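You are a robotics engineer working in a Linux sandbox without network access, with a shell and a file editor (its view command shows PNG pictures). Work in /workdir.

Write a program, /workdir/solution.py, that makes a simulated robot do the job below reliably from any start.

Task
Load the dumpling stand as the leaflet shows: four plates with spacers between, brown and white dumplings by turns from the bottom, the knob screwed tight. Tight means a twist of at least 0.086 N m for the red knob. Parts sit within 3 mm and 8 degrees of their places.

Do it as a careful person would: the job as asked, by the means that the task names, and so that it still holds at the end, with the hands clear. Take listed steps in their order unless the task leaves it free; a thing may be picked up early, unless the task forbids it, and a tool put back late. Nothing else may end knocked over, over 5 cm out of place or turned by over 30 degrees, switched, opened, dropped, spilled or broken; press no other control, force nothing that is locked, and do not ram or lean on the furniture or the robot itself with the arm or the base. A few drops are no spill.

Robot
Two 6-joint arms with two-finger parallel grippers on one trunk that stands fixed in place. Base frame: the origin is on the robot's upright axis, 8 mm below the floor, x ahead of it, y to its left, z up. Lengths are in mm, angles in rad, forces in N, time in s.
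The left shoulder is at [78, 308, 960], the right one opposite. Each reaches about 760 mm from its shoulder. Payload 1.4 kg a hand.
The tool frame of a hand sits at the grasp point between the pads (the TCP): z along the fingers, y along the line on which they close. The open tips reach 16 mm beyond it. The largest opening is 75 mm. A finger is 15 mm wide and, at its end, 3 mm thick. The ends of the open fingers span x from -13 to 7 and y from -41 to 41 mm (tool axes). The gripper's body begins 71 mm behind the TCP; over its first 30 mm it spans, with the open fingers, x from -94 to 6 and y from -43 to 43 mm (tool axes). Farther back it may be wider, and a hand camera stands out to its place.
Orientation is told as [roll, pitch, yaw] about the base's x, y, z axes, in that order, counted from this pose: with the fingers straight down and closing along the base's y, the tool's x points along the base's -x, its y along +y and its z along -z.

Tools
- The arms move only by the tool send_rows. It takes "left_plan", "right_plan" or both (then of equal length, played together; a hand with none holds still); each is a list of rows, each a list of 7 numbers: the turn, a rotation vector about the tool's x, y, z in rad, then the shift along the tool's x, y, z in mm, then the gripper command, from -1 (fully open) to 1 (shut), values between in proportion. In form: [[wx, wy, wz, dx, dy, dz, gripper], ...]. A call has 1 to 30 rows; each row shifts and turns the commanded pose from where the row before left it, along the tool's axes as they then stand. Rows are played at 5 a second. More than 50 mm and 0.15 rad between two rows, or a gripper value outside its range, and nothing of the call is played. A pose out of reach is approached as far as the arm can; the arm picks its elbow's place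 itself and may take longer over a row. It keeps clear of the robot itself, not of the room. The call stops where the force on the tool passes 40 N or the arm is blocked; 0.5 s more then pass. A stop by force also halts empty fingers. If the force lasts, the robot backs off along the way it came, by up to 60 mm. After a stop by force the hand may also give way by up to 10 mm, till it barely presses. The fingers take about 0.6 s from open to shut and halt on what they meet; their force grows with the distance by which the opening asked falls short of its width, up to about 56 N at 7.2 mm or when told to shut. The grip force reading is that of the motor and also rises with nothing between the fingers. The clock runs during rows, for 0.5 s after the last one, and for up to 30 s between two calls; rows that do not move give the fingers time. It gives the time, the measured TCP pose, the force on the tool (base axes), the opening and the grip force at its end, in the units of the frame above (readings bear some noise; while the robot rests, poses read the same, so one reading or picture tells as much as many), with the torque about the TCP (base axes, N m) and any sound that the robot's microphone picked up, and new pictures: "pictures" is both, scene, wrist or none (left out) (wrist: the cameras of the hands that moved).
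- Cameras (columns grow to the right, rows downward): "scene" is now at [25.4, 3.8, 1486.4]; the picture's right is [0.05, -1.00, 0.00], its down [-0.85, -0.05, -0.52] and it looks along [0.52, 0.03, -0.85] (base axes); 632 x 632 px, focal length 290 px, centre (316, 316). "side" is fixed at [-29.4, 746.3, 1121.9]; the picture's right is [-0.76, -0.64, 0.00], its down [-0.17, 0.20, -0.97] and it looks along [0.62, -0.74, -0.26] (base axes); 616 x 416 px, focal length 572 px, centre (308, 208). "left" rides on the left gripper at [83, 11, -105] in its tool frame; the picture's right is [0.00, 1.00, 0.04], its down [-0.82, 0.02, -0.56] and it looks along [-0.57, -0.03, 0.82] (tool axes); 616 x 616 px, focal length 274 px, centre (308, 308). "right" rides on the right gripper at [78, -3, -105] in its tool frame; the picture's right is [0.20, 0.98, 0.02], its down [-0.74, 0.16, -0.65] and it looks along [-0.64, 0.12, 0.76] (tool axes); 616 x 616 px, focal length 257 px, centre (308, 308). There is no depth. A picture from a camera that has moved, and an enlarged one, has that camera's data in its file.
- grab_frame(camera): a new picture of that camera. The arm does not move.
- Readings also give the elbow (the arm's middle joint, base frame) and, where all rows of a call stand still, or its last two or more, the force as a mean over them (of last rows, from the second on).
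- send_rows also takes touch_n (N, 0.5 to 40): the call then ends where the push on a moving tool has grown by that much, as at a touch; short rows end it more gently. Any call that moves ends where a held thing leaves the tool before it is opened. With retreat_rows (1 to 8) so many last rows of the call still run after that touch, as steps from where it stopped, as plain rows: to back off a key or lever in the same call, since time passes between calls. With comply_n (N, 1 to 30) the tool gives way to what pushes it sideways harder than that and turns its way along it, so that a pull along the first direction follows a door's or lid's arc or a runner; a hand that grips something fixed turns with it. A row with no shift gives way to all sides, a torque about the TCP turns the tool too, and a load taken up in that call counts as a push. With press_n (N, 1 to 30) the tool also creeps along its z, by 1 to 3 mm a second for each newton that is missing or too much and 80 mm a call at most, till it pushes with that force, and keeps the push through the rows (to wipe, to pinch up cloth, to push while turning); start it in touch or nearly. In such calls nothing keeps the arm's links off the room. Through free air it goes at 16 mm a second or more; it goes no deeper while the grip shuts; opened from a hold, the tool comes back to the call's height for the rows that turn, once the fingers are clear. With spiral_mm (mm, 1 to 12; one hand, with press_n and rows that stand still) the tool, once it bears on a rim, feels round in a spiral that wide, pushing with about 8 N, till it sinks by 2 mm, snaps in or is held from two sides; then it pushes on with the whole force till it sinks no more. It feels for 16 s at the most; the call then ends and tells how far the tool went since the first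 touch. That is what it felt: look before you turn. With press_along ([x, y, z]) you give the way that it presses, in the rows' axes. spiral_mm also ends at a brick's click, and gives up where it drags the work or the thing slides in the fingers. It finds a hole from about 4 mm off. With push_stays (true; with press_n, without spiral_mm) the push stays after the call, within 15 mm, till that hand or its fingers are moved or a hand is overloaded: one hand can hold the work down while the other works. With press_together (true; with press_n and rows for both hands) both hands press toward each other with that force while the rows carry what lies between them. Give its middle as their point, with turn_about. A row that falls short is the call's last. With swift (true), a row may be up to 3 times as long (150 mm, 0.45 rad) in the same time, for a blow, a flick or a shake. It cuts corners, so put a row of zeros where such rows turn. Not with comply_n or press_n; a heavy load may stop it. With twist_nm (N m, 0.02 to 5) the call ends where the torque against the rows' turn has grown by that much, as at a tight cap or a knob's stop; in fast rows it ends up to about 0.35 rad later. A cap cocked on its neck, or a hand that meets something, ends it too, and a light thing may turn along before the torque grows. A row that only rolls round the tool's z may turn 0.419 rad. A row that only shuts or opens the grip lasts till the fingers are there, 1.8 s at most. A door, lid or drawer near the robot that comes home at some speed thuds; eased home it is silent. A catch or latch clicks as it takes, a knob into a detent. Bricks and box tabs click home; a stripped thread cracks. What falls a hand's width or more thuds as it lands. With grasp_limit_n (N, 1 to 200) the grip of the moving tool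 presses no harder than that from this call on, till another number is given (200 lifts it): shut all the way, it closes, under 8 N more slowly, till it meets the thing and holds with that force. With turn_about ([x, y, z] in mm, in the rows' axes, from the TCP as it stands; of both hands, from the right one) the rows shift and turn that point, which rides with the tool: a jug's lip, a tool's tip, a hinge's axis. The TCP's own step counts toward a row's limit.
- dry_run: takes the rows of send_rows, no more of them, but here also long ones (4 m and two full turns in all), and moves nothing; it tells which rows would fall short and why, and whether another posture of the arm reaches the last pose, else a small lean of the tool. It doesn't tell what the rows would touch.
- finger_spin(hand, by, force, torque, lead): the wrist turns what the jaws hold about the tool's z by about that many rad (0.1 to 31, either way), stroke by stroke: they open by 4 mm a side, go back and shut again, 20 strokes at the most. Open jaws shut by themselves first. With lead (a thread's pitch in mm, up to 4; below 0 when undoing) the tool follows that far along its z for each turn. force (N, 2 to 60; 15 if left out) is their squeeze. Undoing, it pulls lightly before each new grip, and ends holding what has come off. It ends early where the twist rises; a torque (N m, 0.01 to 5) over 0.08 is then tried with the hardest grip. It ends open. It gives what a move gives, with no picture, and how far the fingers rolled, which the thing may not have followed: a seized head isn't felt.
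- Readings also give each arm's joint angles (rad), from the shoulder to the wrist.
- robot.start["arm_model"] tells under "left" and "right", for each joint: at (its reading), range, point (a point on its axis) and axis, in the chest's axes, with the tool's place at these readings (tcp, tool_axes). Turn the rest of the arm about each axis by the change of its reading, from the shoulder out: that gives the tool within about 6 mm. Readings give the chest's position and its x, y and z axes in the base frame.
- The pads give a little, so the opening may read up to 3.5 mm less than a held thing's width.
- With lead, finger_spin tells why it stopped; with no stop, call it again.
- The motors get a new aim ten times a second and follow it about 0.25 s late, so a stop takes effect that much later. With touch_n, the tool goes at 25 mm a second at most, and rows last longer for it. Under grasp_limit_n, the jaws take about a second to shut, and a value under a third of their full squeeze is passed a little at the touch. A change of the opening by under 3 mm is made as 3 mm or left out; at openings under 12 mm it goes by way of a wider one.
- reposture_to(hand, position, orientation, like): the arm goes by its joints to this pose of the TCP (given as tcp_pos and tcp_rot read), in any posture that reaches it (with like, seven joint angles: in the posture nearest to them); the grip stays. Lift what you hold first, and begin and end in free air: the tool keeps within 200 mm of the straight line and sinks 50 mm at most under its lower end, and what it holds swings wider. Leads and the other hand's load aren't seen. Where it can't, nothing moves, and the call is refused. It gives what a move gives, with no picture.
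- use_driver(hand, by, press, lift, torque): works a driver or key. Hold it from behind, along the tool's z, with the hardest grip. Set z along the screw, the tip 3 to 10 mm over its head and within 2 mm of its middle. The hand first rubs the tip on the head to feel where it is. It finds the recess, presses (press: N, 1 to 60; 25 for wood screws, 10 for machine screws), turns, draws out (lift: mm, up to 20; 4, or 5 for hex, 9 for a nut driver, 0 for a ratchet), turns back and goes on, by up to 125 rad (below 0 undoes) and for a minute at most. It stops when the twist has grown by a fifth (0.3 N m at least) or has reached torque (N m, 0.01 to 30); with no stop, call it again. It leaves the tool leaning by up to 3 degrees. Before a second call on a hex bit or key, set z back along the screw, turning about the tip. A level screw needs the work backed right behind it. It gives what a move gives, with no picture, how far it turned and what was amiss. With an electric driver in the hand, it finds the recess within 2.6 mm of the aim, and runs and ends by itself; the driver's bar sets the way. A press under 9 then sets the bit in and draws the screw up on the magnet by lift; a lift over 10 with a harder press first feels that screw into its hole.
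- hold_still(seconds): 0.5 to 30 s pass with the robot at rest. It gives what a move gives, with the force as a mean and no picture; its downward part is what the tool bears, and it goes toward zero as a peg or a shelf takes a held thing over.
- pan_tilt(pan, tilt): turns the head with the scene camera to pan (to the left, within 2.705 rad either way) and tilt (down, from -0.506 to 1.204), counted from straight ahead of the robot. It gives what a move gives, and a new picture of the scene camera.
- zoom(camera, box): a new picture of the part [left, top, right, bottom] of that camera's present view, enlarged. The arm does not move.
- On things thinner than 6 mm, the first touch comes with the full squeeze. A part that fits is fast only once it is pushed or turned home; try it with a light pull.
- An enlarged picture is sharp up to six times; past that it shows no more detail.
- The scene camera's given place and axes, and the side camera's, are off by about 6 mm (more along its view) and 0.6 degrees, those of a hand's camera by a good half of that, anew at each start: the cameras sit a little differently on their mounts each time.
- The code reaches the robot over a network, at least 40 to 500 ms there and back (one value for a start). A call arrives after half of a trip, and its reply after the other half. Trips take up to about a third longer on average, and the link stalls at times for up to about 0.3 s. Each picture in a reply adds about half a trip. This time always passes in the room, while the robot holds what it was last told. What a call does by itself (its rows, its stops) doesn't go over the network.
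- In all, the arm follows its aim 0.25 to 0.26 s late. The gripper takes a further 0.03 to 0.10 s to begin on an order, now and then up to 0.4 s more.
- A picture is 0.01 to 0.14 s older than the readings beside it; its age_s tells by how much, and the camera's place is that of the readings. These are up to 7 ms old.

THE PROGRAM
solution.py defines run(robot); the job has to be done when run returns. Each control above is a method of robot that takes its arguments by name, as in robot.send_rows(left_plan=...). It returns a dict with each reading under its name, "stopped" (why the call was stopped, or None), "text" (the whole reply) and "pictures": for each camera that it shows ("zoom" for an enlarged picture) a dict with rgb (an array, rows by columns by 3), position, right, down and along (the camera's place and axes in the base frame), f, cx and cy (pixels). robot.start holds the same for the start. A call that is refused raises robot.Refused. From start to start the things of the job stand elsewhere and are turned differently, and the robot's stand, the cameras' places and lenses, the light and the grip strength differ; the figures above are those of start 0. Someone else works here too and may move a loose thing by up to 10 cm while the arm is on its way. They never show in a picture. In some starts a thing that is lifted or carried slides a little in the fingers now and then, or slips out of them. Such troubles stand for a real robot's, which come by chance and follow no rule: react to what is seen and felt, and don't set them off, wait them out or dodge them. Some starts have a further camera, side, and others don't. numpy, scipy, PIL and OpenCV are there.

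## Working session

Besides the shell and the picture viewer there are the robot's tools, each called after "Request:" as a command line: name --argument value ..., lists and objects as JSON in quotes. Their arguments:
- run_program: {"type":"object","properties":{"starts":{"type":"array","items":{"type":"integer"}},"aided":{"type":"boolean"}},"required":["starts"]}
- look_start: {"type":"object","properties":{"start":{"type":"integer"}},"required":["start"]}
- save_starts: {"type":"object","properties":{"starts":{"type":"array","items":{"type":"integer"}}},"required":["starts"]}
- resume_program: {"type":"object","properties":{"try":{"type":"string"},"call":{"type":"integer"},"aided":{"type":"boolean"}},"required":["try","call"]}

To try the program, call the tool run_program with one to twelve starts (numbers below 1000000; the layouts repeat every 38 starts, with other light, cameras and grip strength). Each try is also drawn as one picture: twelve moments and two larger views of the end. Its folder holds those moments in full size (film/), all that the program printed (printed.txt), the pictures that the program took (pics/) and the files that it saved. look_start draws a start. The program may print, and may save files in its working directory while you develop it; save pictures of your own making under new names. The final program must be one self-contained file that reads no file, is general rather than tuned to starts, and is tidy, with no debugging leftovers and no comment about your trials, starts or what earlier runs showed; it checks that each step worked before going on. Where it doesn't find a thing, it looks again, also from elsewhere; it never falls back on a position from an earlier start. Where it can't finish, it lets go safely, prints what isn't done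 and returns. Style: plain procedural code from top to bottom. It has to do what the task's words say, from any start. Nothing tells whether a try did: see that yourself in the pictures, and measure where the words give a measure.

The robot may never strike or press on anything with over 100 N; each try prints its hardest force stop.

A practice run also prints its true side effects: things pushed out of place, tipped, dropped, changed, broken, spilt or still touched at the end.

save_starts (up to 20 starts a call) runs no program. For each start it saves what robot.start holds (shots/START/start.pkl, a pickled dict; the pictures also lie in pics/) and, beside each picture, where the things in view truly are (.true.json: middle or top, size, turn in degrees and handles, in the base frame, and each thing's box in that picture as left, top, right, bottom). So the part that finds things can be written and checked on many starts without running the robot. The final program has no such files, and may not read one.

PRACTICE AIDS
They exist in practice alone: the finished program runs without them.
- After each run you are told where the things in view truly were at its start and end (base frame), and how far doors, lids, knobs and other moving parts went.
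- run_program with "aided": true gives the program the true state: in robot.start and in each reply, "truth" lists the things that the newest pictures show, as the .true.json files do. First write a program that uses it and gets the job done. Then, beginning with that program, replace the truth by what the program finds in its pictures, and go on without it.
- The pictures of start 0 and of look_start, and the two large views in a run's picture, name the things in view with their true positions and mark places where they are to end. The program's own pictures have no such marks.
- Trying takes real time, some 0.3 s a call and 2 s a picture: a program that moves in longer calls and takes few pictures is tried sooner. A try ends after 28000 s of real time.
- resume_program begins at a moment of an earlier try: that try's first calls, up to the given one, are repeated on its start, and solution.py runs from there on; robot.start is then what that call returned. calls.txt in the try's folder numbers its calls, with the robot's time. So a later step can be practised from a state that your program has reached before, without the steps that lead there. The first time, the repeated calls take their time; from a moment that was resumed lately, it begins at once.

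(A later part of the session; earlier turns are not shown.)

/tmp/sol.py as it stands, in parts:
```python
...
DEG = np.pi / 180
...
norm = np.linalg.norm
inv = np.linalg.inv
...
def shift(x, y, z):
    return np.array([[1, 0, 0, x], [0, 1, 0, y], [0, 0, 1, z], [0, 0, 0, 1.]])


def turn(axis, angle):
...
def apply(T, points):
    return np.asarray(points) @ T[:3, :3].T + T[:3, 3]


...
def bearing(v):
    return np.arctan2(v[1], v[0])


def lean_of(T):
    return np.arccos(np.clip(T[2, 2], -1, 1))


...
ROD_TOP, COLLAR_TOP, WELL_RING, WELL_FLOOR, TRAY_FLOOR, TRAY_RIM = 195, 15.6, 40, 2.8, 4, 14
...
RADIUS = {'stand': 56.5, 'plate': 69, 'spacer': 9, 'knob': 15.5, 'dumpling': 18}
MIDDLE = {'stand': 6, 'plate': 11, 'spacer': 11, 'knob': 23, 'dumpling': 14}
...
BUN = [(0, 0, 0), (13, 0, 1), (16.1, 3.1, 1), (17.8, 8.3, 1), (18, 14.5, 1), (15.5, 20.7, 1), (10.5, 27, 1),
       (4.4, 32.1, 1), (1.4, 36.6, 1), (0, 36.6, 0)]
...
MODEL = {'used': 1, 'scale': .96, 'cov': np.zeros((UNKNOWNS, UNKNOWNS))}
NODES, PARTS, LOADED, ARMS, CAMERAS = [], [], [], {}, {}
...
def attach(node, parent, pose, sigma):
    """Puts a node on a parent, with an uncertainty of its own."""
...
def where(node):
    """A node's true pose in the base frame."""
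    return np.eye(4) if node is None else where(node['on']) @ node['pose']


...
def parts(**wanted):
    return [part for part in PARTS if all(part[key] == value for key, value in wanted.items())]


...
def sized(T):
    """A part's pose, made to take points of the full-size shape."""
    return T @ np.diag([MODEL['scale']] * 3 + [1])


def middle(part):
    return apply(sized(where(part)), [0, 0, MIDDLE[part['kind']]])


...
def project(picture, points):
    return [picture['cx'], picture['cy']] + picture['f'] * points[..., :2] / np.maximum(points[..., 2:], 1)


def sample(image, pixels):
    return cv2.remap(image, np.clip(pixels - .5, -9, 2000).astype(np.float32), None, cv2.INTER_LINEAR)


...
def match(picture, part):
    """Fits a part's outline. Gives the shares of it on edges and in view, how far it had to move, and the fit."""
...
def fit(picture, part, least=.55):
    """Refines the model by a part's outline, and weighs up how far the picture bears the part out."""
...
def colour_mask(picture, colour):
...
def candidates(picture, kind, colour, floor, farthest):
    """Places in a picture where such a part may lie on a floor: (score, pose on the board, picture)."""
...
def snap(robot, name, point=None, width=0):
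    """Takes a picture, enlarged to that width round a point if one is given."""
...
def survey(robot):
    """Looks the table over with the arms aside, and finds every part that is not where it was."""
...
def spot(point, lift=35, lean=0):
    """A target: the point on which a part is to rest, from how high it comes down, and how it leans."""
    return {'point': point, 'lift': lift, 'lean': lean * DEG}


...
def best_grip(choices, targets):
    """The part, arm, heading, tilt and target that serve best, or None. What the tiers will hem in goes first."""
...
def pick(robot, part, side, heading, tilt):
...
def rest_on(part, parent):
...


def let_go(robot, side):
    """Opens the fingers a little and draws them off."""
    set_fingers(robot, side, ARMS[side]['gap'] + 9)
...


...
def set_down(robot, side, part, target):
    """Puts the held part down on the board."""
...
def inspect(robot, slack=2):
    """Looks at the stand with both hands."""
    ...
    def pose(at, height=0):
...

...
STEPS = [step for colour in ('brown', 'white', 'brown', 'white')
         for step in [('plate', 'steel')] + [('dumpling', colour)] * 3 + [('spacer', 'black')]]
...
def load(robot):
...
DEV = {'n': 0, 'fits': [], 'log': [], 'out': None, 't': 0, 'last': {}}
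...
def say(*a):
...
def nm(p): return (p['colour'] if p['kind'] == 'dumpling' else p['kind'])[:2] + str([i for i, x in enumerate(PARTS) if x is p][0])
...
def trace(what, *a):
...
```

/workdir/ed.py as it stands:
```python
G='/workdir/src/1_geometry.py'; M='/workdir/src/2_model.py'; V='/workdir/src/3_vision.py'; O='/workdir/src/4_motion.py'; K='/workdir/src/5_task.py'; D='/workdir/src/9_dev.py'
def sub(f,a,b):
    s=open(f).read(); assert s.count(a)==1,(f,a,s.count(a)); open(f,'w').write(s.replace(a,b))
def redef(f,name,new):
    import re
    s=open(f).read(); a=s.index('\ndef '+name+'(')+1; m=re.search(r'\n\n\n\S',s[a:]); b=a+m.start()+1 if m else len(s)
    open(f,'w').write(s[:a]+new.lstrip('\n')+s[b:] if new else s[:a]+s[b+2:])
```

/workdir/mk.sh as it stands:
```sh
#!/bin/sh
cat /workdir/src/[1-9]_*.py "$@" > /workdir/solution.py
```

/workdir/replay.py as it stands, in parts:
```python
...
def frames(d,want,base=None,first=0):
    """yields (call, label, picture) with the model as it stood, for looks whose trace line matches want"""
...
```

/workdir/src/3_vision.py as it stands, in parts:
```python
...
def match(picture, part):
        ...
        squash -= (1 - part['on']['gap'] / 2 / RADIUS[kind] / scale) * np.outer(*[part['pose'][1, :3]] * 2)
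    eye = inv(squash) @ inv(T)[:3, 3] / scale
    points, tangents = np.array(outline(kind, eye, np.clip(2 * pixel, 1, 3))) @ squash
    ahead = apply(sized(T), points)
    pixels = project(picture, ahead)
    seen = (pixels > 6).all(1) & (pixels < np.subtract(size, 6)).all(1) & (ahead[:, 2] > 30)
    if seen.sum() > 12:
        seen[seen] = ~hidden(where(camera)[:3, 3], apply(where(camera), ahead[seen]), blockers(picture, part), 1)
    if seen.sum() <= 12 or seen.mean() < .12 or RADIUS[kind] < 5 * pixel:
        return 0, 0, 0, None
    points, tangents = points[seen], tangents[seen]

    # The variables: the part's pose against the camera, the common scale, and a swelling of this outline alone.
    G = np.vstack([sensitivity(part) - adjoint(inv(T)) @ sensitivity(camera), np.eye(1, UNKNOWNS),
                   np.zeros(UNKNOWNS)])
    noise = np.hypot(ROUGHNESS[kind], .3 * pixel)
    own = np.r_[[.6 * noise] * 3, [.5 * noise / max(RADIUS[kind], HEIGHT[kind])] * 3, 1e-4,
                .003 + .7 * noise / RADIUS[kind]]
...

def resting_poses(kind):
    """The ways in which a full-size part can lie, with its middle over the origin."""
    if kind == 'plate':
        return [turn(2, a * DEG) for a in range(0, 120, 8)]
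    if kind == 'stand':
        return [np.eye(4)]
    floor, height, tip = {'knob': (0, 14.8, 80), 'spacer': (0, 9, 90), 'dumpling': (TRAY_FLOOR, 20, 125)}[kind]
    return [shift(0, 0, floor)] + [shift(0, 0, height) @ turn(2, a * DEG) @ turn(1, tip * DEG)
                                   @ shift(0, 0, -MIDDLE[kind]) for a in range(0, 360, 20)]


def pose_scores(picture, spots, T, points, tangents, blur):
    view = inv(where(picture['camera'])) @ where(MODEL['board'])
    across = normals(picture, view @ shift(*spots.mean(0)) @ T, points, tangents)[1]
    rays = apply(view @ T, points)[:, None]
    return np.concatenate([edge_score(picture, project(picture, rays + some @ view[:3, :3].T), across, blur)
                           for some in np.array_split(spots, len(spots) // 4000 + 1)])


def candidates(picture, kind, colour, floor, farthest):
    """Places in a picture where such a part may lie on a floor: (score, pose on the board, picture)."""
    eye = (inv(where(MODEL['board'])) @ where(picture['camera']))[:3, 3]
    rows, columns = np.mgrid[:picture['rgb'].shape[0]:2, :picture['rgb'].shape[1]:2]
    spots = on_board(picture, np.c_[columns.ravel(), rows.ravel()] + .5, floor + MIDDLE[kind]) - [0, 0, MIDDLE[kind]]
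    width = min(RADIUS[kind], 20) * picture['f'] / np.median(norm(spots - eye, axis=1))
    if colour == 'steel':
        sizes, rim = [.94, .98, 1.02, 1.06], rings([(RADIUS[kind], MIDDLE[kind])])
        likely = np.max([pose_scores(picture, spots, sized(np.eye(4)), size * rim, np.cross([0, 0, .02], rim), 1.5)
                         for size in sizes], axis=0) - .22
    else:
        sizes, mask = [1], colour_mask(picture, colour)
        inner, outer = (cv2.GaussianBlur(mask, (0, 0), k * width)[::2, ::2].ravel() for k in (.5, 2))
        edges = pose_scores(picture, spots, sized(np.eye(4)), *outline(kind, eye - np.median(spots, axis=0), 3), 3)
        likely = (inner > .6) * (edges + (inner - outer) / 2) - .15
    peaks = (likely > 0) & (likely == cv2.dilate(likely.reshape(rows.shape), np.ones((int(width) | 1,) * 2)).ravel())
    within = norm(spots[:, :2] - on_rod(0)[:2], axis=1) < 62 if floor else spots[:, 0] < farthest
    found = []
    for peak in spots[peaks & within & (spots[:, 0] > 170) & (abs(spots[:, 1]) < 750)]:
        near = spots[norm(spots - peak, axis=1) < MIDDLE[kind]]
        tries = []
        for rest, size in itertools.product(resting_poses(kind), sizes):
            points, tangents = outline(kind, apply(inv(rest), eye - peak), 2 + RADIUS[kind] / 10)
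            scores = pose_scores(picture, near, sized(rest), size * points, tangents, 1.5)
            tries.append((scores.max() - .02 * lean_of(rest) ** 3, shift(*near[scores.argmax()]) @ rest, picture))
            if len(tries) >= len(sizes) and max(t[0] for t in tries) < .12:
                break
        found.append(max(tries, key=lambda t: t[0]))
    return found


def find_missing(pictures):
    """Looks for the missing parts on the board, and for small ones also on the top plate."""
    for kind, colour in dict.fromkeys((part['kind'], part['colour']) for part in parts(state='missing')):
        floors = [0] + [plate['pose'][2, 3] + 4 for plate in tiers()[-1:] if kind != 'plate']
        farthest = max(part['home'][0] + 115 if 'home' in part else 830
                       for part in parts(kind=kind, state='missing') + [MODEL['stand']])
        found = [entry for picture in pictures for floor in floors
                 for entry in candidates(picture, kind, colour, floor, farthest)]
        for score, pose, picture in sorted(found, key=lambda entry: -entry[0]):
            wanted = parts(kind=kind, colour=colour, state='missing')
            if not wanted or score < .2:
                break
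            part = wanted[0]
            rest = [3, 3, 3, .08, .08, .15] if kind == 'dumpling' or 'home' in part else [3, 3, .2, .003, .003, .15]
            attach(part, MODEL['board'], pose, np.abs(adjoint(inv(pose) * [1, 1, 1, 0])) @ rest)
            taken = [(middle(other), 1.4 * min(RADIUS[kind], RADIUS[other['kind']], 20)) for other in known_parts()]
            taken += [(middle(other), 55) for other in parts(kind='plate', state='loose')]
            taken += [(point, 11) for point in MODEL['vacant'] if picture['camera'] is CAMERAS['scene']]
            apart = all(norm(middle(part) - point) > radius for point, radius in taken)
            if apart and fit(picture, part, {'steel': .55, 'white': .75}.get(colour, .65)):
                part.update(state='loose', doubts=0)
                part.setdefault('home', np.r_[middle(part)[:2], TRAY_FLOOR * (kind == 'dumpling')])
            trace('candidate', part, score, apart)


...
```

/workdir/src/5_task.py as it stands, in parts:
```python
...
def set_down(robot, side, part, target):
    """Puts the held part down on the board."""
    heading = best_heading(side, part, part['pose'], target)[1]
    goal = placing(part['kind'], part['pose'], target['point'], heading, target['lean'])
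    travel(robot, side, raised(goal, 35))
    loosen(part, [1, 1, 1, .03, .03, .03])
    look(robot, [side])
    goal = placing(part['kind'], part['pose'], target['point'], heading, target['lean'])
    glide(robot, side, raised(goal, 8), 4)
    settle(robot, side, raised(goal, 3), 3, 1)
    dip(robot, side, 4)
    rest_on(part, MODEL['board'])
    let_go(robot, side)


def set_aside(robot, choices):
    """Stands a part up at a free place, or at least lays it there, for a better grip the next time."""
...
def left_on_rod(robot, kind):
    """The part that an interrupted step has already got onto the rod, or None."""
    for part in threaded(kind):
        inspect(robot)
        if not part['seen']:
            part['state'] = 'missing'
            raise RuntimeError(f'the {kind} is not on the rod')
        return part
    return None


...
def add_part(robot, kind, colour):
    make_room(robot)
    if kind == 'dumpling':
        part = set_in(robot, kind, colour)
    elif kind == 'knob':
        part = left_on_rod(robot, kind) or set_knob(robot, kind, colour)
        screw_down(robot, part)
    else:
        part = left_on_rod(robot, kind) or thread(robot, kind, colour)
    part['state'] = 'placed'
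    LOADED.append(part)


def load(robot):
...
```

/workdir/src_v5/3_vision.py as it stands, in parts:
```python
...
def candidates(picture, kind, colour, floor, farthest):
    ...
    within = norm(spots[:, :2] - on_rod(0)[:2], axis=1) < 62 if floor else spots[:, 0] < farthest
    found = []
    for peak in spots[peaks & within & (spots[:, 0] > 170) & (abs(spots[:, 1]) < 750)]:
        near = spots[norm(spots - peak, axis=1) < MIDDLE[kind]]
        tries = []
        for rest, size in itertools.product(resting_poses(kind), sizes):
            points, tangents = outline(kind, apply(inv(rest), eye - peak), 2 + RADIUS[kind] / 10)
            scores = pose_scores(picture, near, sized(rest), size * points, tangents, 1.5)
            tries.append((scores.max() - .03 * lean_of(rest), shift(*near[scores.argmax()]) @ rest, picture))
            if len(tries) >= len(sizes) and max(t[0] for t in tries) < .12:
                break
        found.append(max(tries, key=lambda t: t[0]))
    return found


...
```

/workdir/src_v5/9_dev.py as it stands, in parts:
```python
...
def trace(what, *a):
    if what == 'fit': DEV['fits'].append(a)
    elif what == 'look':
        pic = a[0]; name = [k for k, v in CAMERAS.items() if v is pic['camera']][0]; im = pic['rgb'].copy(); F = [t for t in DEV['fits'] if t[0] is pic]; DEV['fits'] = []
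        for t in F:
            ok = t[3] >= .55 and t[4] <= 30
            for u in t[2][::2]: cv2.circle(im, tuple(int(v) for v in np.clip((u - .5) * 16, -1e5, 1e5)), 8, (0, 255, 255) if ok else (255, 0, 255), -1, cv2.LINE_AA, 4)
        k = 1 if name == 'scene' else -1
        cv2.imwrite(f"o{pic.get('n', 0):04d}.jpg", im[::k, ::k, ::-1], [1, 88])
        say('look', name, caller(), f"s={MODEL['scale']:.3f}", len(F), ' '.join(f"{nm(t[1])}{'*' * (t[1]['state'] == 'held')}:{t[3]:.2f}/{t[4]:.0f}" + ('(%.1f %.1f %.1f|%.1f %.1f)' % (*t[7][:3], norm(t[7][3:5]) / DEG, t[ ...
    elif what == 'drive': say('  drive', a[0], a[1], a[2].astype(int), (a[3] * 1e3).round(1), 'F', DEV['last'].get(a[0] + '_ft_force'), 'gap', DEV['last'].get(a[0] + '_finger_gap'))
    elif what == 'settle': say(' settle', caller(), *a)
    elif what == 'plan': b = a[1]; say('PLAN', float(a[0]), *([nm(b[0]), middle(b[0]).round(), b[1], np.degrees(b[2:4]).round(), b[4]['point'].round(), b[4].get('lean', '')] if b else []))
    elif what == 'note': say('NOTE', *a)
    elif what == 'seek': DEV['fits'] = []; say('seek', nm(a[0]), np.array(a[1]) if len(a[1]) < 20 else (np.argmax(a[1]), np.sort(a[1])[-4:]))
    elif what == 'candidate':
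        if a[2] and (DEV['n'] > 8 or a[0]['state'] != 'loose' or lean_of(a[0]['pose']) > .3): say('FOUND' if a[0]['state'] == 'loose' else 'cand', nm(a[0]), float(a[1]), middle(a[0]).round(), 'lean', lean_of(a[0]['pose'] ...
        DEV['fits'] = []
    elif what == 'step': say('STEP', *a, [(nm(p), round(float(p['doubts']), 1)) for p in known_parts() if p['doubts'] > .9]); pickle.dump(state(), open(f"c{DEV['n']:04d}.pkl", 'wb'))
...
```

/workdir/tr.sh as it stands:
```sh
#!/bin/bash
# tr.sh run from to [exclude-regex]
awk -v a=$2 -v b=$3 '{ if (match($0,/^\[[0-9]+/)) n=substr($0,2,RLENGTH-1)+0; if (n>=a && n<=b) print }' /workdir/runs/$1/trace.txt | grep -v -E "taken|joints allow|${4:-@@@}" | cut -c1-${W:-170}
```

```bash
cd /workdir && cat > /tmp/b.py <<'EOF'
from replay import *
from sol import *
D=[]
def keep(tag,l,n,pic,part,truth):
    C=where(pic['camera']); u=project(pic,apply(inv(C),middle(part))).astype(int); x0,y0=np.maximum(u-90,0)
    D.append(dict(tag=tag,l=l,n=n,colour=part['colour'],C=C,mid=middle(part),scale=MODEL['scale'],truth=truth,share=match(pic,part)[1],f=pic['f'],cx=pic['cx']-x0,cy=pic['cy']-y0,smooth=pic['smooth'][y0:y0+180,x0:x0+180].copy()))
for n,l,pic in frames('runs/046_start47','behold|inspect<set',first=977):
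    if n>1030: keep('lying',l,n,pic,PARTS[15],90)
    if n==1039: mid=middle(PARTS[15])
for n,l,pic in frames('runs/046_start47','scene',first=977):
    if n==1031: attach(PARTS[15],None,shift(*mid-[0,0,13.5]),[1]*3+[.01]*3); keep('lying',l,n,pic,PARTS[15],90)
for d in sorted(glob.glob('runs/044*')):
    for n,l,pic in frames(d,'right behold<pick|inspect<set_in|scene survey'):
        if 'behold' in l: P=[min(parts(state='loose'),key=lambda p:norm(middle(p)-where(ARMS['right'])[:3,3]))]
        elif 'scene' in l: P=[p for p in parts(state='loose') if match(pic,p)[1]>.8]
        else: P=[LOADED[-1]]
        for part in P:
            if part['kind']=='dumpling' and match(pic,part)[0]>.5: keep(d[-2:],l,n,pic,part,0)
pickle.dump(D,open('/tmp/D.pkl','wb')); print(len(D))
EOF
cat > /tmp/c.py <<'EOF'
import sys,pickle; sys.path.insert(0,'/tmp')
from sol import *
D=pickle.load(open('/tmp/D.pkl','rb'))
K=int(sys.argv[1]); FAC=float(sys.argv[2]); G=float(sys.argv[3])
def pleats(picture,T):
    heights = np.linspace(6, 29, 10)[:, None]
    radii = np.interp(heights, *np.array(BUN)[1:-1, 1::-1].T)
    a = np.arange(120) * 3 * DEG
    points = np.dstack([radii * np.cos(a), radii * np.sin(a), heights + 0 * a])
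    eye = inv(T)[:3, 3]
    facing = (points - [0, 0, 12]) @ eye / norm(eye) > FAC * 18
    light = np.where(facing, np.log(sample(picture['smooth'], project(picture, apply(T, points))).sum(2) + 20), np.nan)
    ripple = np.nan_to_num(np.tanh(G * (2 * light - np.roll(light, K, 1) - np.roll(light, -K, 1))))
    return (ripple[3:] * ripple[:-3]).sum() / 100
R=[]
for p in D[:5]+D[5::2]:
    MODEL['scale']=p['scale']
    o=[(pleats(p,sized(inv(p['C'])@shift(*p['mid'])@turn(2,a*DEG)@turn(1,t*DEG))@shift(0,0,-14)),t,a) for t,a in [(0,0)]+[(t,a) for t in (90,125) for a in range(0,360,15)]]
    if p['truth']: print(p['l'],np.round(o[0][0],2),np.round(sorted(o[1:])[-4:],2).tolist())
    else: R.append((p['l'],p['colour'],o[0][0],max(o[1:])[0]))
for key in sorted({r[:2] for r in R}):
    A=np.array([r[2:5] for r in R if r[:2]==key]); print(key,len(A),'up',np.percentile(A[:,0],[0,10,50]).round(2),'diff',np.percentile(A[:,0]-A[:,1],[0,5,20,50]).round(2))
EOF
PYTHONPATH=.:$PYTHONPATH python3 /tmp/b.py; python3 /tmp/c.py 4 .4 10;  python3 /tmp/c.py 3 .3 25
```

```text
648
right behold<pick 0.08 [[0.55, 90.0, 165.0], [0.61, 90.0, 150.0], [0.82, 90.0, 315.0], [1.02, 90.0, 330.0]]
right behold<pick 0.13 [[0.65, 90.0, 165.0], [0.75, 90.0, 345.0], [0.86, 90.0, 315.0], [1.26, 90.0, 330.0]]
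left inspect<set_in -0.03 [[0.22, 90.0, 105.0], [0.24, 125.0, 195.0], [0.25, 90.0, 15.0], [0.33, 90.0, 195.0]]
right inspect<set_in 0.12 [[0.44, 90.0, 105.0], [0.45, 90.0, 300.0], [0.64, 90.0, 270.0], [1.2, 90.0, 285.0]]
('left inspect<set_in', 'brown') 39 up [0.18 0.65 0.9 ] diff [-0.15  0.02  0.51  0.62]
('left inspect<set_in', 'white') 22 up [0.57 1.07 1.3 ] diff [0.21 0.32 0.8  0.96]
('right behold<pick', 'brown') 66 up [-0.22  0.16  0.61] diff [-0.58 -0.43 -0.14  0.21]
('right behold<pick', 'white') 71 up [-0.23  0.1   0.53] diff [-0.56 -0.5  -0.19  0.13]
('right inspect<set_in', 'brown') 33 up [0.65 0.77 1.06] diff [0.34 0.42 0.5  0.71]
('right inspect<set_in', 'white') 49 up [0.84 0.99 1.26] diff [0.5  0.56 0.71 0.93]
('scene survey<recover', 'brown') 19 up [0.46 0.51 0.65] diff [0.22 0.23 0.31 0.44]
('scene survey<recover', 'white') 24 up [0.43 0.47 0.66] diff [0.21 0.23 0.3  0.39]
right behold<pick 0.12 [[0.66, 90.0, 165.0], [0.83, 90.0, 150.0], [1.0, 90.0, 315.0], [1.29, 90.0, 330.0]]
right behold<pick 0.27 [[0.77, 90.0, 150.0], [0.9, 90.0, 315.0], [0.98, 90.0, 345.0], [1.48, 90.0, 330.0]]
left inspect<set_in 0.0 [[0.34, 90.0, 195.0], [0.35, 90.0, 90.0], [0.49, 90.0, 105.0], [0.52, 90.0, 15.0]]
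right inspect<set_in 0.18 [[0.47, 90.0, 120.0], [0.75, 90.0, 105.0], [0.88, 90.0, 270.0], [1.75, 90.0, 285.0]]
('left inspect<set_in', 'brown') 39 up [0.15 0.63 0.99] diff [-0.25  0.09  0.49  0.65]
('left inspect<set_in', 'white') 22 up [0.6  1.21 1.61] diff [0.03 0.47 0.93 1.12]
('right behold<pick', 'brown') 66 up [-0.03  0.4   0.93] diff [-0.43 -0.35  0.09  0.42]
('right behold<pick', 'white') 71 up [-0.09  0.19  0.83] diff [-0.62 -0.39 -0.18  0.25]
('right inspect<set_in', 'brown') 33 up [0.79 0.85 1.18] diff [0.32 0.37 0.54 0.73]
('right inspect<set_in', 'white') 49 up [0.99 1.16 1.51] diff [0.36 0.51 0.74 1.04]
('scene survey<recover', 'brown') 19 up [0.44 0.52 0.76] diff [0.08 0.12 0.27 0.41]
('scene survey<recover', 'white') 24 up [0.89 0.98 1.32] diff [0.49 0.52 0.71 0.87]
```

```bash
cd /workdir && sed -i 's/for t in (90,125) for a/for t in eval(sys.argv[4]) for a/; s/D\[:5\]+D\[5::2\]/[p for p in D if "behold" not in p["l"] and (p["share"]>.8 or p["truth"])]/' /tmp/c.py; python3 /tmp/c.py 3 .3 25 '(30,)'; python3 /tmp/c.py 3 .3 25 '(60,90,110,130)'
```

```text
left inspect<set_in 0.0 [[0.29, 30.0, 345.0], [0.34, 30.0, 15.0], [0.4, 30.0, 90.0], [0.46, 30.0, 0.0]]
right inspect<set_in 0.18 [[0.2, 30.0, 285.0], [0.22, 30.0, 345.0], [0.24, 30.0, 180.0], [0.27, 30.0, 45.0]]
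('scene survey<recover', 'brown') 34 up [0.44 0.59 0.79] diff [0.13 0.2  0.28 0.44]
('scene survey<recover', 'white') 49 up [0.89 0.92 1.32] diff [0.41 0.42 0.86 1.08]
left inspect<set_in 0.0 [[0.38, 60.0, 30.0], [0.38, 130.0, 210.0], [0.49, 90.0, 105.0], [0.52, 90.0, 15.0]]
right inspect<set_in 0.18 [[0.75, 90.0, 105.0], [0.88, 90.0, 270.0], [0.96, 110.0, 300.0], [1.75, 90.0, 285.0]]
('scene survey<recover', 'brown') 34 up [0.44 0.59 0.79] diff [0.07 0.08 0.27 0.41]
('scene survey<recover', 'white') 49 up [0.89 0.92 1.32] diff [0.49 0.53 0.7  0.91]
```

```bash
cd /workdir && cat > /tmp/e.py <<'EOF'
from ed import *
sub(V,".02 * lean_of(rest) ** 3",".03 * lean_of(rest)")
redef(V,'resting_poses','''
def resting_poses(kind):
    """The ways in which a full-size part can lie, with its middle over the origin, as far as its outline tells."""
    if kind == 'plate':
        return [turn(2, a * DEG) for a in range(0, 120, 8)]
    if kind in ('stand', 'dumpling'):
        return [shift(0, 0, TRAY_FLOOR * (kind == 'dumpling'))]
    height, tip = {'knob': (14.8, 80), 'spacer': (9, 90)}[kind]
    return [np.eye(4)] + [shift(0, 0, height) @ turn(2, a * DEG) @ turn(1, tip * DEG) @ shift(0, 0, -MIDDLE[kind])
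                          for a in range(0, 360, 20)]


def pleat_score(picture, pose):
    """How well the ripples of light on a dumpling run toward its tip, if it has that pose."""
    T = sized(inv(where(picture['camera'])) @ pose)
    heights, a = np.linspace(6, 29, 10)[:, None], np.arange(0, 360, 3) * DEG
    radii = np.interp(heights, *np.array(BUN)[1:-1, 1::-1].T)
    points = np.dstack([radii * np.cos(a), radii * np.sin(a), heights + 0 * a])
    facing = (points - [0, 0, 12]) @ inv(T)[:3, 3] > 5.5 * norm(inv(T)[:3, 3])
    light = np.where(facing, np.log(sample(picture['smooth'], project(picture, apply(T, points))).sum(2) + 20), np.nan)
    ripples = np.nan_to_num(np.tanh(25 * (2 * light - np.roll(light, 3, 1) - np.roll(light, -3, 1))))
    return (ripples[3:] * ripples[:-3]).sum() / 100


def find_axis(picture, part):
    """Tips an upright dumpling over in the model if its pleats clearly show that it leans or lies."""
    poses = [shift(*middle(part)) @ turn(2, a * DEG) @ turn(1, tip * DEG)
             @ shift(0, 0, -MIDDLE['dumpling'] * MODEL['scale'])
             for tip in (30, 60, 90, 110, 130) for a in range(0, 360, 12)]
    scores = [pleat_score(picture, T) for T in poses]
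    trace('axis', part, pleat_score(picture, where(part)), max(scores), poses[np.argmax(scores)])
    if max(scores) > pleat_score(picture, where(part)) + .3:
        attach(part, part['on'], inv(where(part['on'])) @ poses[np.argmax(scores)], [3, 3, 3, .15, .15, .05])
''')
sub(V,"""            if apart and fit(""","""            if apart and kind == 'dumpling':
                find_axis(picture, part)
            if apart and fit(""")
sub(K,"""    inspect(robot)
    trace('note', 'placed', part['seen'], off_place""","""    inspect(robot)
    find_axis(snap(robot, side, middle(part), 200), part)
    trace('note', 'placed', part['seen'], off_place""")
sub(K,"""    rest_on(part, MODEL['board'])
    let_go(robot, side)
""","""    rest_on(part, MODEL['board'])
    let_go(robot, side)
    if target['lean']:
        part['state'] = 'missing'
""")
sub(D,"""    elif what == 'note':""","""    elif what == 'axis':
        if DEV['n'] > 8 or a[2] > a[1]: say('axis', nm(a[0]), float(a[1]), float(a[2]), round(lean_of(a[3]) / DEG), round(bearing(a[3][:3, 2]) / DEG), middle(a[0]).round())
    elif what == 'note':""")
EOF
PYTHONPATH=. python3 /tmp/e.py; cat > /tmp/x.py <<'EOF'
RESUME='/workdir/runs/046_start47/c1033.pkl'
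del STEPS[19:]
_load=load
def load(robot):
    PARTS[15]['state']='missing'
    survey(robot)
    _load(robot)
EOF
./mk.sh /tmp/x.py; grep -n -E "zoom" runs/046_start47/calls.txt | tail -12 | cut -c1-100
```

```text
977:977 1428.3 s zoom
1031:1031 1510.3 s zoom
1032:1032 1510.5 s zoom
1033:1033 1510.8 s zoom
1063:1063 1561.8 s zoom
1064:1064 1562.3 s zoom
1066:1066 1564.9 s zoom
1067:1067 1565.3 s zoom
1074:1074 1575.7 s zoom
1075:1075 1576.1 s zoom
1076:1076 1576.6 s zoom
1077:1077 1577.0 s zoom
```

Request:
resume_program --try "046_start47" --call 1033 --aided true

```text
start 47: the program ran to its end; ended at 1682 s after 105 calls; force stops 0; side effects: none; picture: runs/047_start47/film.png
truly, at the start (base frame, mm): stand foot middle [538.0, -33.0, 841.0], turned -112.0 degrees; steamer plate middle [598.0, 114.0, 758.0], turned 76.0 degrees; brown dumpling middle [415.0, -216.0, 768.0], turned 82.0 degrees; brown dumpling middle [492.0, -206.0, 768.0], turned -39.0 degrees; brown dumpling middle [554.0, -221.0, 768.0], turned -141.0 degrees; black spacer middle [438.0, 16.0, 757.0], turned -146.0 degrees; steamer plate middle [598.0, 263.0, 758.0], turned -156.0 degrees; white dumpling middle [398.0, -326.0, 768.0], turned -59.0 degrees; white dumpling middle [466.0, -347.0, 768.0], turned -143.0 degrees; white dumpling middle [516.0, -356.0, 768.0], turned -175.0 degrees; black spacer middle [430.0, -52.0, 757.0], turned -152.0 degrees; steamer plate middle [435.0, 128.0, 758.0], turned 119.0 degrees; brown dumpling middle [399.0, -278.0, 768.0], turned 125.0 degrees; brown dumpling middle [475.0, -275.0, 768.0], turned -137.0 degrees; brown dumpling middle [546.0, -283.0, 768.0], turned -9.0 degrees; black spacer middle [427.0, -97.0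, 757.0], turned -59.0 degrees
truly, at the end (base frame, mm): stand foot middle [538.0, -33.0, 841.0], turned -112.0 degrees; steamer plate middle [537.0, -33.0, 864.0], turned -4.0 degrees; brown dumpling middle [505.0, -13.0, 784.0], turned 81.0 degrees; brown dumpling middle [570.0, -14.0, 784.0], turned -160.0 degrees; brown dumpling middle [535.0, -71.0, 784.0], turned -94.0 degrees; steamer plate middle [537.0, -33.0, 909.0], turned 1.0 degrees; white dumpling middle [537.0, -72.0, 918.0], turned -44.0 degrees; white dumpling middle [505.0, -13.0, 829.0], turned -125.0 degrees; white dumpling middle [570.0, -11.0, 918.0], turned 83.0 degrees; steamer plate middle [537.0, -33.0, 775.0], turned -2.0 degrees; brown dumpling middle [535.0, -71.0, 874.0], turned -143.0 degrees; brown dumpling middle [506.0, -11.0, 874.0], turned -96.0 degrees; brown dumpling middle [572.0, -13.0, 874.0], turned -151.0 degrees; steamer plate middle [537.0, -33.0, 820.0], turned -121.0 degrees; white dumpling middle [538.0, -71.0, 829.0], turned -108.0 degrees; white dumpling middle [571.0, -12.0, 829.0], turned 44.0 degrees
```

```bash
cd /workdir && W=180 ./tr.sh 047_start47 977 1400 "TRUTH (br|bl|steamer|stand)|drive|look|squeeze|final|settle" | head -60
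```

```text
[1036 1511s] axis wh15 -0.01 0.85 90 -36 [ 368. -123.  766.]
[1036 1511s] FOUND wh15 0.61 [ 368. -122.  766.] lean 91.51 0.99
[1036 1511s] STEP 18 dumpling white []
[1040 1526s] PLAN 16.65 wh15 [ 368. -122.  766.] right [-35.  -5.] [534. -70. 902.] 0.00
[1069 1566s] TRUTH white dumpling (375.0, -128.0, 792.0, 90, -125.0)
[1075 1571s] NOTE hold 15.25 [25.88  0.  ] tilt 85.73
[1076 1578s] TRUTH white dumpling (535.0, -72.0, 944.0, 1, -64.0)
[1082 1578s] NOTE TROUBLE the held dumpling or the stand is not where it should be 
[1082 1578s] STEP 18 dumpling white [('pl2', 2.1)]
[1090 1591s] TRUTH white dumpling (488.0, -97.0, 957.0, 1, -64.0)
[1092 1603s] TRUTH white dumpling (239.0, -475.0, 1017.0, 70, -129.0)
[1095 1603s] NOTE hold 15.25 [25.87  0.  ] tilt 85.16
[1097 1616s] TRUTH white dumpling (537.0, -71.0, 950.0, 1, -64.0)
[1103 1616s] NOTE TROUBLE the held dumpling or the stand is not where it should be 
[1103 1616s] STEP 18 dumpling white [('pl2', 1.9)]
[1105 1620s] TRUTH white dumpling (537.0, -71.0, 951.0, 1, -64.0)
[1112 1638s] TRUTH white dumpling (238.0, -476.0, 1018.0, 70, -129.0)
[1115 1638s] NOTE hold 15.78 [45.86 -1.72] tilt 85.01
[1117 1651s] TRUTH white dumpling (538.0, -71.0, 952.0, 2, -44.0)
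[1118 1651s] TRUTH white dumpling (538.0, -71.0, 951.0, 2, -44.0)
[1120 1654s] TRUTH white dumpling (538.0, -71.0, 923.0, 2, -44.0)
[1123 1656s] TRUTH white dumpling (537.0, -72.0, 920.0, 1, -44.0)
[1124 1657s] TRUTH white dumpling (537.0, -72.0, 919.0, 1, -44.0)
[1124 1657s] TRUTH white dumpling (570.0, -11.0, 918.0, 0, 83.0)
[1127 1661s] TRUTH white dumpling (537.0, -72.0, 918.0, 0, -44.0)
[1132 1667s] axis wh15 1.28 0.52 110 180 [534. -70. 916.]
[1132 1667s] NOTE placed True 0.26 3.51 0.33
[1132 1667s] STEP 19 []
[1138 1682s] END 19 cpu 7.97
```

```bash
cd /workdir && cat > /tmp/e.py <<'EOF'
from ed import *
sub(V,"""    if seen.sum() <= 12 or seen.mean() < .12 or RADIUS[kind] < 5 * pixel:
""","""    if seen.sum() <= 12 or seen.mean() < .12 or RADIUS[kind] < 5 * pixel or kind == 'plate' and eye[2] < -5:
""")
sub(V,"""    height, tip = {'knob': (14.8, 80), 'spacer': (9, 90)}[kind]
""","""    height, tip, ways = {'knob': (14.8, 80, range(0, 360, 20)), 'spacer': (9, 90, range(-80, 81, 20))}[kind]
""")
sub(V,"""                          for a in range(0, 360, 20)]""","""                          for a in ways]""")
EOF
PYTHONPATH=. python3 /tmp/e.py; cat > /tmp/x.py <<'EOF'
RESUME='/workdir/runs/044_start47/c0977.pkl'
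del STEPS[19:]
_load=load
def load(robot):
    part=parts(kind='dumpling',state='loose')[0]
    z=where(MODEL['board'])[2,3]
    grip=best_grip([part],[spot(np.array([x,y,z+7]),lean=l) for x,y in ((520,-250),(500,-280)) for l in (-58,-60,-65)])
    pick(robot,*grip[:4]); set_down(robot,grip[1],part,grip[4])
    survey(robot)
    _load(robot)
EOF
./mk.sh /tmp/x.py
```

```text
(no output)
```

Request:
resume_program --try "044_start47" --call 977 --aided true

```text
start 47: the program ran to its end; ended at 1909 s after 276 calls; force stops 0; side effects: none; picture: runs/048_start47/film.png
truly, at the start (base frame, mm): stand foot middle [538.0, -33.0, 841.0], turned -112.0 degrees; steamer plate middle [598.0, 114.0, 758.0], turned 76.0 degrees; brown dumpling middle [415.0, -216.0, 768.0], turned 82.0 degrees; brown dumpling middle [492.0, -206.0, 768.0], turned -39.0 degrees; brown dumpling middle [554.0, -221.0, 768.0], turned -141.0 degrees; black spacer middle [438.0, 16.0, 757.0], turned -146.0 degrees; steamer plate middle [598.0, 263.0, 758.0], turned -156.0 degrees; white dumpling middle [398.0, -326.0, 768.0], turned -59.0 degrees; white dumpling middle [466.0, -347.0, 768.0], turned -143.0 degrees; white dumpling middle [516.0, -356.0, 768.0], turned -175.0 degrees; black spacer middle [430.0, -52.0, 757.0], turned -152.0 degrees; steamer plate middle [435.0, 128.0, 758.0], turned 119.0 degrees; brown dumpling middle [399.0, -278.0, 768.0], turned 125.0 degrees; brown dumpling middle [475.0, -275.0, 768.0], turned -137.0 degrees; brown dumpling middle [546.0, -283.0, 768.0], turned -9.0 degrees; black spacer middle [427.0, -97.0, 757.0], turned -59.0 degrees
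truly, at the end (base frame, mm): stand foot middle [538.0, -33.0, 841.0], turned -112.0 degrees; steamer plate middle [537.0, -33.0, 864.0], turned -4.0 degrees; brown dumpling middle [505.0, -13.0, 784.0], turned 81.0 degrees; brown dumpling middle [570.0, -14.0, 784.0], turned -160.0 degrees; brown dumpling middle [535.0, -71.0, 784.0], turned -94.0 degrees; steamer plate middle [537.0, -33.0, 909.0], turned 1.0 degrees; white dumpling middle [537.0, -71.0, 918.0], turned 84.0 degrees; white dumpling middle [505.0, -13.0, 829.0], turned -125.0 degrees; white dumpling middle [570.0, -11.0, 918.0], turned 83.0 degrees; steamer plate middle [537.0, -33.0, 775.0], turned -2.0 degrees; brown dumpling middle [535.0, -71.0, 874.0], turned -143.0 degrees; brown dumpling middle [506.0, -11.0, 874.0], turned -96.0 degrees; brown dumpling middle [572.0, -13.0, 873.0], turned -151.0 degrees; steamer plate middle [537.0, -33.0, 820.0], turned -121.0 degrees; white dumpling middle [538.0, -71.0, 829.0], turned -108.0 degrees; white dumpling middle [571.0, -12.0, 829.0], turned 44.0 degrees
```

```bash
cd /workdir && W=180 ./tr.sh 048_start47 977 1400 "TRUTH (br|bl|steamer|stand)|drive|look|squeeze|final|settle" | head -70
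```

```text
[977 1428s] PLAN 15.78 wh15 [ 395. -325.  765.] right [-4.  0.] [ 520. -250.  756.] -1.01
[988 1445s] TRUTH white dumpling (398.0, -327.0, 768.0, 0, -59.0)
[1001 1461s] TEXT send_rows ['stopped in row 2 (right hand): the held thing left the tool; the commanded pose is now the measured one']
[1007 1468s] TRUTH white dumpling (398.0, -326.0, 797.0, 0, -59.0)
[1014 1478s] TRUTH white dumpling (517.0, -252.0, 808.0, 57, -52.0)
[1016 1481s] TRUTH white dumpling (516.0, -252.0, 781.0, 58, -52.0)
[1017 1482s] TRUTH white dumpling (518.0, -252.0, 777.0, 58, -52.0)
[1018 1484s] TRUTH white dumpling (517.0, -252.0, 774.0, 58, -52.0)
[1020 1486s] TRUTH white dumpling (498.0, -258.0, 764.0, 120, -93.0)
[1026 1500s] axis wh15 -0.04 1.23 110 -168 [ 499. -256.  766.]
[1026 1500s] FOUND wh15 0.54 [ 499. -255.  765.] lean 113.50 1.00
[1026 1500s] STEP 18 dumpling white []
[1030 1516s] PLAN -inf
[1030 1516s] PLAN -inf
[1030 1516s] PLAN -inf
[1030 1516s] PLAN 30.46 wh15 [ 499. -255.  765.] right [14. 35.] [ 473. -273.  753.] -1.57
[1048 1542s] TRUTH white dumpling (498.0, -258.0, 793.0, 120, -93.0)
[1055 1550s] TRUTH white dumpling (470.0, -274.0, 804.0, 96, -89.0)
[1057 1553s] TRUTH white dumpling (471.0, -275.0, 777.0, 95, -89.0)
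[1058 1554s] TRUTH white dumpling (468.0, -274.0, 769.0, 94, -89.0)
[1059 1555s] TRUTH white dumpling (469.0, -275.0, 770.0, 94, -89.0)
[1060 1556s] TRUTH white dumpling (471.0, -275.0, 771.0, 94, -89.0)
[1061 1558s] TRUTH white dumpling (470.0, -275.0, 770.0, 94, -89.0)
[1063 1560s] TRUTH white dumpling (471.0, -274.0, 767.0, 90, -86.0)
[1069 1574s] axis wh15 1.20 0.33 90 156 [629. -15. 766.]
[1069 1574s] cand wh15 0.49 [629. -15. 766.] lean 0.00
[1069 1574s] axis wh15 0.03 0.62 90 -96 [ 591. -158.  766.]
[1069 1574s] cand wh15 0.25 [ 591. -158.  766.] lean 90.00 0.22
[1069 1574s] axis wh15 0.05 0.79 90 -96 [ 593. -160.  766.]
[1069 1574s] cand wh15 0.24 [ 593. -160.  766.] lean 90.00 0.25
[1069 1574s] axis wh15 -0.09 0.39 110 156 [612. -90. 766.]
[1069 1574s] cand wh15 0.22 [612. -90. 766.] lean 110.00
[1069 1574s] axis wh15 -0.03 0.83 110 60 [ 554. -457.  766.]
[1069 1574s] cand wh15 0.21 [ 554. -457.  766.] lean 110.00 0.35
[1071 1583s] axis wh15 0.05 0.81 60 84 [534.  22. 766.]
[1071 1583s] cand wh15 0.33 [534.  22. 766.] lean 60.00
[1071 1583s] axis wh15 0.01 0.48 130 120 [526. -83. 919.]
[1071 1583s] FOUND wh15 0.27 [530. -79. 922.] lean 126.80 0.75
[1076 1603s] PLAN -inf
[1076 1603s] PLAN -inf
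[1076 1603s] PLAN -inf
[1076 1603s] PLAN 26.53 wh15 [530. -79. 922.] left [288.  55.] [431. 128. 749.] -1.57
[1080 1607s] NOTE TROUBLE the dumpling is not where it was 
[1080 1607s] STEP 18 dumpling white []
[1087 1621s] axis wh15 1.32 0.30 90 156 [629. -15. 766.]
[1087 1621s] cand wh15 0.48 [629. -15. 766.] lean 0.00
[1087 1621s] axis wh15 0.04 0.62 90 -96 [ 591. -158.  766.]
[1087 1621s] cand wh15 0.25 [ 591. -158.  766.] lean 90.00 0.21
[1087 1621s] axis wh15 0.07 0.78 90 -96 [ 591. -160.  766.]
[1087 1621s] cand wh15 0.24 [ 591. -160.  766.] lean 90.00 0.26
[1087 1621s] axis wh15 -0.02 0.30 60 -84 [614. -91. 766.]
[1087 1621s] cand wh15 0.22 [614. -91. 766.] lean 60.00
[1087 1621s] axis wh15 -0.21 0.79 110 72 [ 556. -456.  766.]
[1087 1621s] cand wh15 0.21 [ 556. -456.  766.] lean 110.00 0.55
[1089 1630s] axis wh15 0.24 0.89 90 -96 [539.  16. 766.]
[1089 1630s] cand wh15 0.32 [539.  16. 766.] lean 90.00
[1089 1630s] axis wh15 0.00 0.51 130 108 [526. -82. 919.]
[1089 1630s] FOUND wh15 0.27 [527. -80. 920.] lean 126.86 0.76
[1094 1650s] PLAN -inf
[1094 1650s] PLAN -inf
[1094 1650s] PLAN -inf
[1094 1650s] PLAN 25.11 wh15 [527. -80. 920.] left [279.  55.] [431. 128. 749.] -1.57
[1098 1654s] NOTE TROUBLE the dumpling is not where it was 
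[1098 1654s] STEP 18 dumpling white []
[1105 1669s] axis wh15 1.28 0.37 90 156 [629. -15. 766.]
[1105 1669s] cand wh15 0.48 [629. -15. 766.] lean 0.00
[1105 1669s] axis wh15 -0.05 0.72 90 84 [ 593. -160.  766.]
[1105 1669s] cand wh15 0.25 [ 593. -160.  766.] lean 90.00 0.24
[1105 1669s] axis wh15 0.09 0.64 90 84 [ 593. -160.  766.]
[1105 1669s] cand wh15 0.24 [ 593. -160.  766.] lean 90.00 0.26
```

```bash
cd /workdir && W=180 ./tr.sh 048_start47 1105 1400 "TRUTH (br|bl|steamer|stand)|drive|look|squeeze|final|settle|cand|axis" | head -40; python3 - <<'EOF'
import cv2,glob,numpy as np
ims=[cv2.resize(cv2.imread(f'/workdir/runs/048_start47/o{n}.jpg'),(560,560)) for n in (1069,1071)]
cv2.imwrite('/tmp/m.png',np.hstack(ims))
EOF
```

```text
[1110 1691s] FOUND wh15 0.58 [ 473. -276.  766.] lean 91.06 1.00
[1115 1711s] PLAN -inf
[1115 1711s] PLAN 21.83 wh15 [ 473. -276.  766.] right [ 1. 55.] [ 395. -325.  753.] 0.00
[1162 1769s] TRUTH white dumpling (471.0, -274.0, 798.0, 90, -86.0)
[1169 1780s] TRUTH white dumpling (400.0, -324.0, 802.0, 4, 12.0)
[1171 1783s] TRUTH white dumpling (399.0, -327.0, 777.0, 4, 12.0)
[1172 1784s] TRUTH white dumpling (397.0, -327.0, 772.0, 4, 12.0)
[1173 1786s] TRUTH white dumpling (395.0, -327.0, 769.0, 4, 12.0)
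[1175 1788s] TRUTH white dumpling (394.0, -326.0, 768.0, 0, 13.0)
[1185 1816s] PLAN 33.68 wh15 [ 392. -325.  765.] right [-24.  50.] [534. -70. 902.] 0.00
[1199 1836s] TRUTH white dumpling (394.0, -327.0, 768.0, 0, 12.0)
[1225 1867s] TRUTH white dumpling (393.0, -327.0, 798.0, 0, 12.0)
[1231 1873s] NOTE hold 15.69 [45.89  0.  ] tilt 49.82
[1232 1879s] TRUTH white dumpling (536.0, -74.0, 951.0, 2, 84.0)
[1235 1882s] TRUTH white dumpling (536.0, -72.0, 928.0, 1, 84.0)
[1238 1884s] TRUTH white dumpling (535.0, -72.0, 921.0, 2, 84.0)
[1239 1885s] TRUTH white dumpling (538.0, -70.0, 921.0, 1, 84.0)
[1240 1886s] TRUTH white dumpling (537.0, -71.0, 921.0, 1, 84.0)
[1242 1888s] TRUTH white dumpling (537.0, -71.0, 918.0, 0, 84.0)
[1242 1888s] TRUTH white dumpling (570.0, -11.0, 918.0, 0, 83.0)
[1247 1894s] NOTE placed True 0.77 3.59 0.39
[1247 1894s] STEP 19 []
[1253 1908s] END 19 cpu 22.17
```

View /tmp/m.png

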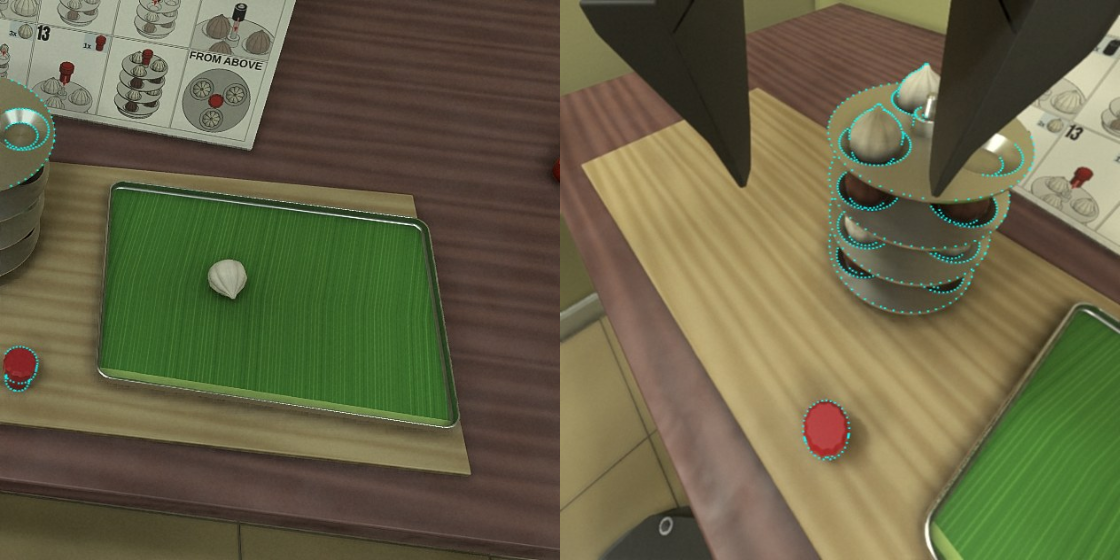

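```bash
cd /workdir && ./mk.sh && cp solution.py /tmp/sol.py && cat > /tmp/a.py <<'EOF'
from replay import *
from sol import *
for n,l,pic in frames('runs/048_start47','scene',first=977):
    if n in (1067,1069):
        u,v=project(pic,apply(inv(where(pic['camera'])),np.array([473,-276,766.]))).astype(int)
        m=colour_mask(pic,'white'); print(n,u,v,pic['rgb'].shape,np.percentile(pic['smooth'][...,1]+5,90),pic['smooth'][min(v,631),min(u,631)],m[v-8:v+8,u-8:u+8].mean())
        print([(round(s,2),p[:2,3].round()) for s,p,_ in candidates(pic,'dumpling','white',0,700)])
EOF
PYTHONPATH=.:$PYTHONPATH python3 /tmp/a.py
```

```text
1069 260 314 (632, 632, 3) 132.83582 [161.01 164.03 143.14] 1.0
[(np.float64(0.15), array([ 700., -198.])), (np.float64(0.29), array([ 687., -294.])), (np.float64(0.25), array([648., -87.])), (np.float64(0.19), array([612., -81.])), (np.float64(0.24), array([ 593., -160.])), (np.float64(0.07), array([ 579., -252.])), (np.float64(0.13), array([ 563., -413.])), (np.float64(0.21), array([ 554., -457.])), (np.float64(0.13), array([ 546., -150.])), (np.float64(0.16), array([ 498., -143.])), (np.float64(0.61), array([ 477., -274.])), (np.float64(0.09), array([466., -94.])), (np.float64(0.08), array([ 468., -140.])), (np.float64(0.09), array([452., -72.])), (np.float64(0.11), array([ 429., -131.])), (np.float64(0.07), array([417., -59.])), (np.float64(0.11), array([ 379., -114.])), (np.float64(0.1), array([345., -53.])), (np.float64(0.15), array([343., -88.])), (np.float64(0.16), array([ 326., -232.])), (np.float64(0.16), array([ 320., -275.])), (np.float64(0.17), array([ 315., -316.])), (np.float64(0.15), array([ 313., -333.])), (np.float64(0.11), array([ 308., -373.])), (np.float64(0.15), array([ 302., -426.])), (np.float64(0.12), array([ 267., -273.])),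 (np.float64(0.17), array([ 228., -223.])), (np.float64(0.18), array([ 222., -256.])), (np.float64(0.02), array([216., -56.])), (np.float64(0.0), array([ 214., -127.])), (np.float64(0.06), array([ 214., -333.]))]
```

```bash
cd /workdir && cat > /tmp/e.py <<'EOF'
from ed import *
sub(V,"if not wanted or score < .2:","if not wanted or score < (.35 if colour == 'white' else .2):")
sub(K,"""    let_go(robot, side)
    if target['lean']:
""","""    let_go(robot, side)
    MODEL['vacant'].clear()
    if target['lean']:
""")
sub(K,"""    LOADED.append(part)
""","""    LOADED.append(part)
    MODEL['vacant'].clear()
""")
EOF
PYTHONPATH=. python3 /tmp/e.py; cat > /tmp/x.py <<'EOF'
RESUME='/workdir/runs/044_start47/c0774.pkl'
del STEPS[15:]
_load=load
def load(robot):
    part=parts(kind='spacer',state='loose')[0]
    z=where(MODEL['board'])[2,3]
    grip=best_grip([part],[spot(np.array([x,y,z+3]),lean=l) for x,y in ((420,100),(400,150)) for l in (58,50,45)])
    pick(robot,*grip[:4]); set_down(robot,grip[1],part,grip[4])
    survey(robot)
    _load(robot)
EOF
./mk.sh /tmp/x.py
```

```text
(no output)
```

Request:
resume_program --try "044_start47" --call 774 --aided true

```text
start 47: the program ran to its end; ended at 1265 s after 71 calls; force stops 0; side effects: none; picture: runs/049_start47/film.png
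truly, at the start (base frame, mm): stand foot middle [538.0, -33.0, 841.0], turned -112.0 degrees; steamer plate middle [598.0, 114.0, 758.0], turned 76.0 degrees; brown dumpling middle [415.0, -216.0, 768.0], turned 82.0 degrees; brown dumpling middle [492.0, -206.0, 768.0], turned -39.0 degrees; brown dumpling middle [554.0, -221.0, 768.0], turned -141.0 degrees; black spacer middle [438.0, 16.0, 757.0], turned -146.0 degrees; steamer plate middle [598.0, 263.0, 758.0], turned -156.0 degrees; white dumpling middle [398.0, -326.0, 768.0], turned -59.0 degrees; white dumpling middle [466.0, -347.0, 768.0], turned -143.0 degrees; white dumpling middle [516.0, -356.0, 768.0], turned -175.0 degrees; black spacer middle [430.0, -52.0, 757.0], turned -152.0 degrees; steamer plate middle [435.0, 128.0, 758.0], turned 119.0 degrees; brown dumpling middle [399.0, -278.0, 768.0], turned 125.0 degrees; brown dumpling middle [475.0, -275.0, 768.0], turned -137.0 degrees; brown dumpling middle [546.0, -283.0, 768.0], turned -9.0 degrees; black spacer middle [427.0, -97.0, 757.0], turned -59.0 degrees
truly, at the end (base frame, mm): stand foot middle [538.0, -33.0, 841.0], turned -112.0 degrees; steamer plate middle [537.0, -32.0, 864.0], turned -1.0 degrees; brown dumpling middle [505.0, -13.0, 784.0], turned 81.0 degrees; brown dumpling middle [570.0, -14.0, 784.0], turned -160.0 degrees; brown dumpling middle [535.0, -71.0, 784.0], turned -94.0 degrees; black spacer middle [538.0, -32.0, 797.0], turned -141.0 degrees; steamer plate middle [598.0, 263.0, 758.0], turned -156.0 degrees; white dumpling middle [398.0, -326.0, 768.0], turned -59.0 degrees; white dumpling middle [505.0, -14.0, 829.0], turned -123.0 degrees; white dumpling middle [516.0, -356.0, 768.0], turned -175.0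 degrees; black spacer middle [538.0, -32.0, 842.0], turned -129.0 degrees; steamer plate middle [537.0, -33.0, 775.0], turned -2.0 degrees; brown dumpling middle [537.0, -70.0, 874.0], turned -141.0 degrees; brown dumpling middle [505.0, -12.0, 874.0], turned -93.0 degrees; brown dumpling middle [571.0, -11.0, 874.0], turned -149.0 degrees; black spacer middle [538.0, -33.0, 887.0], turned -58.0 degrees
```

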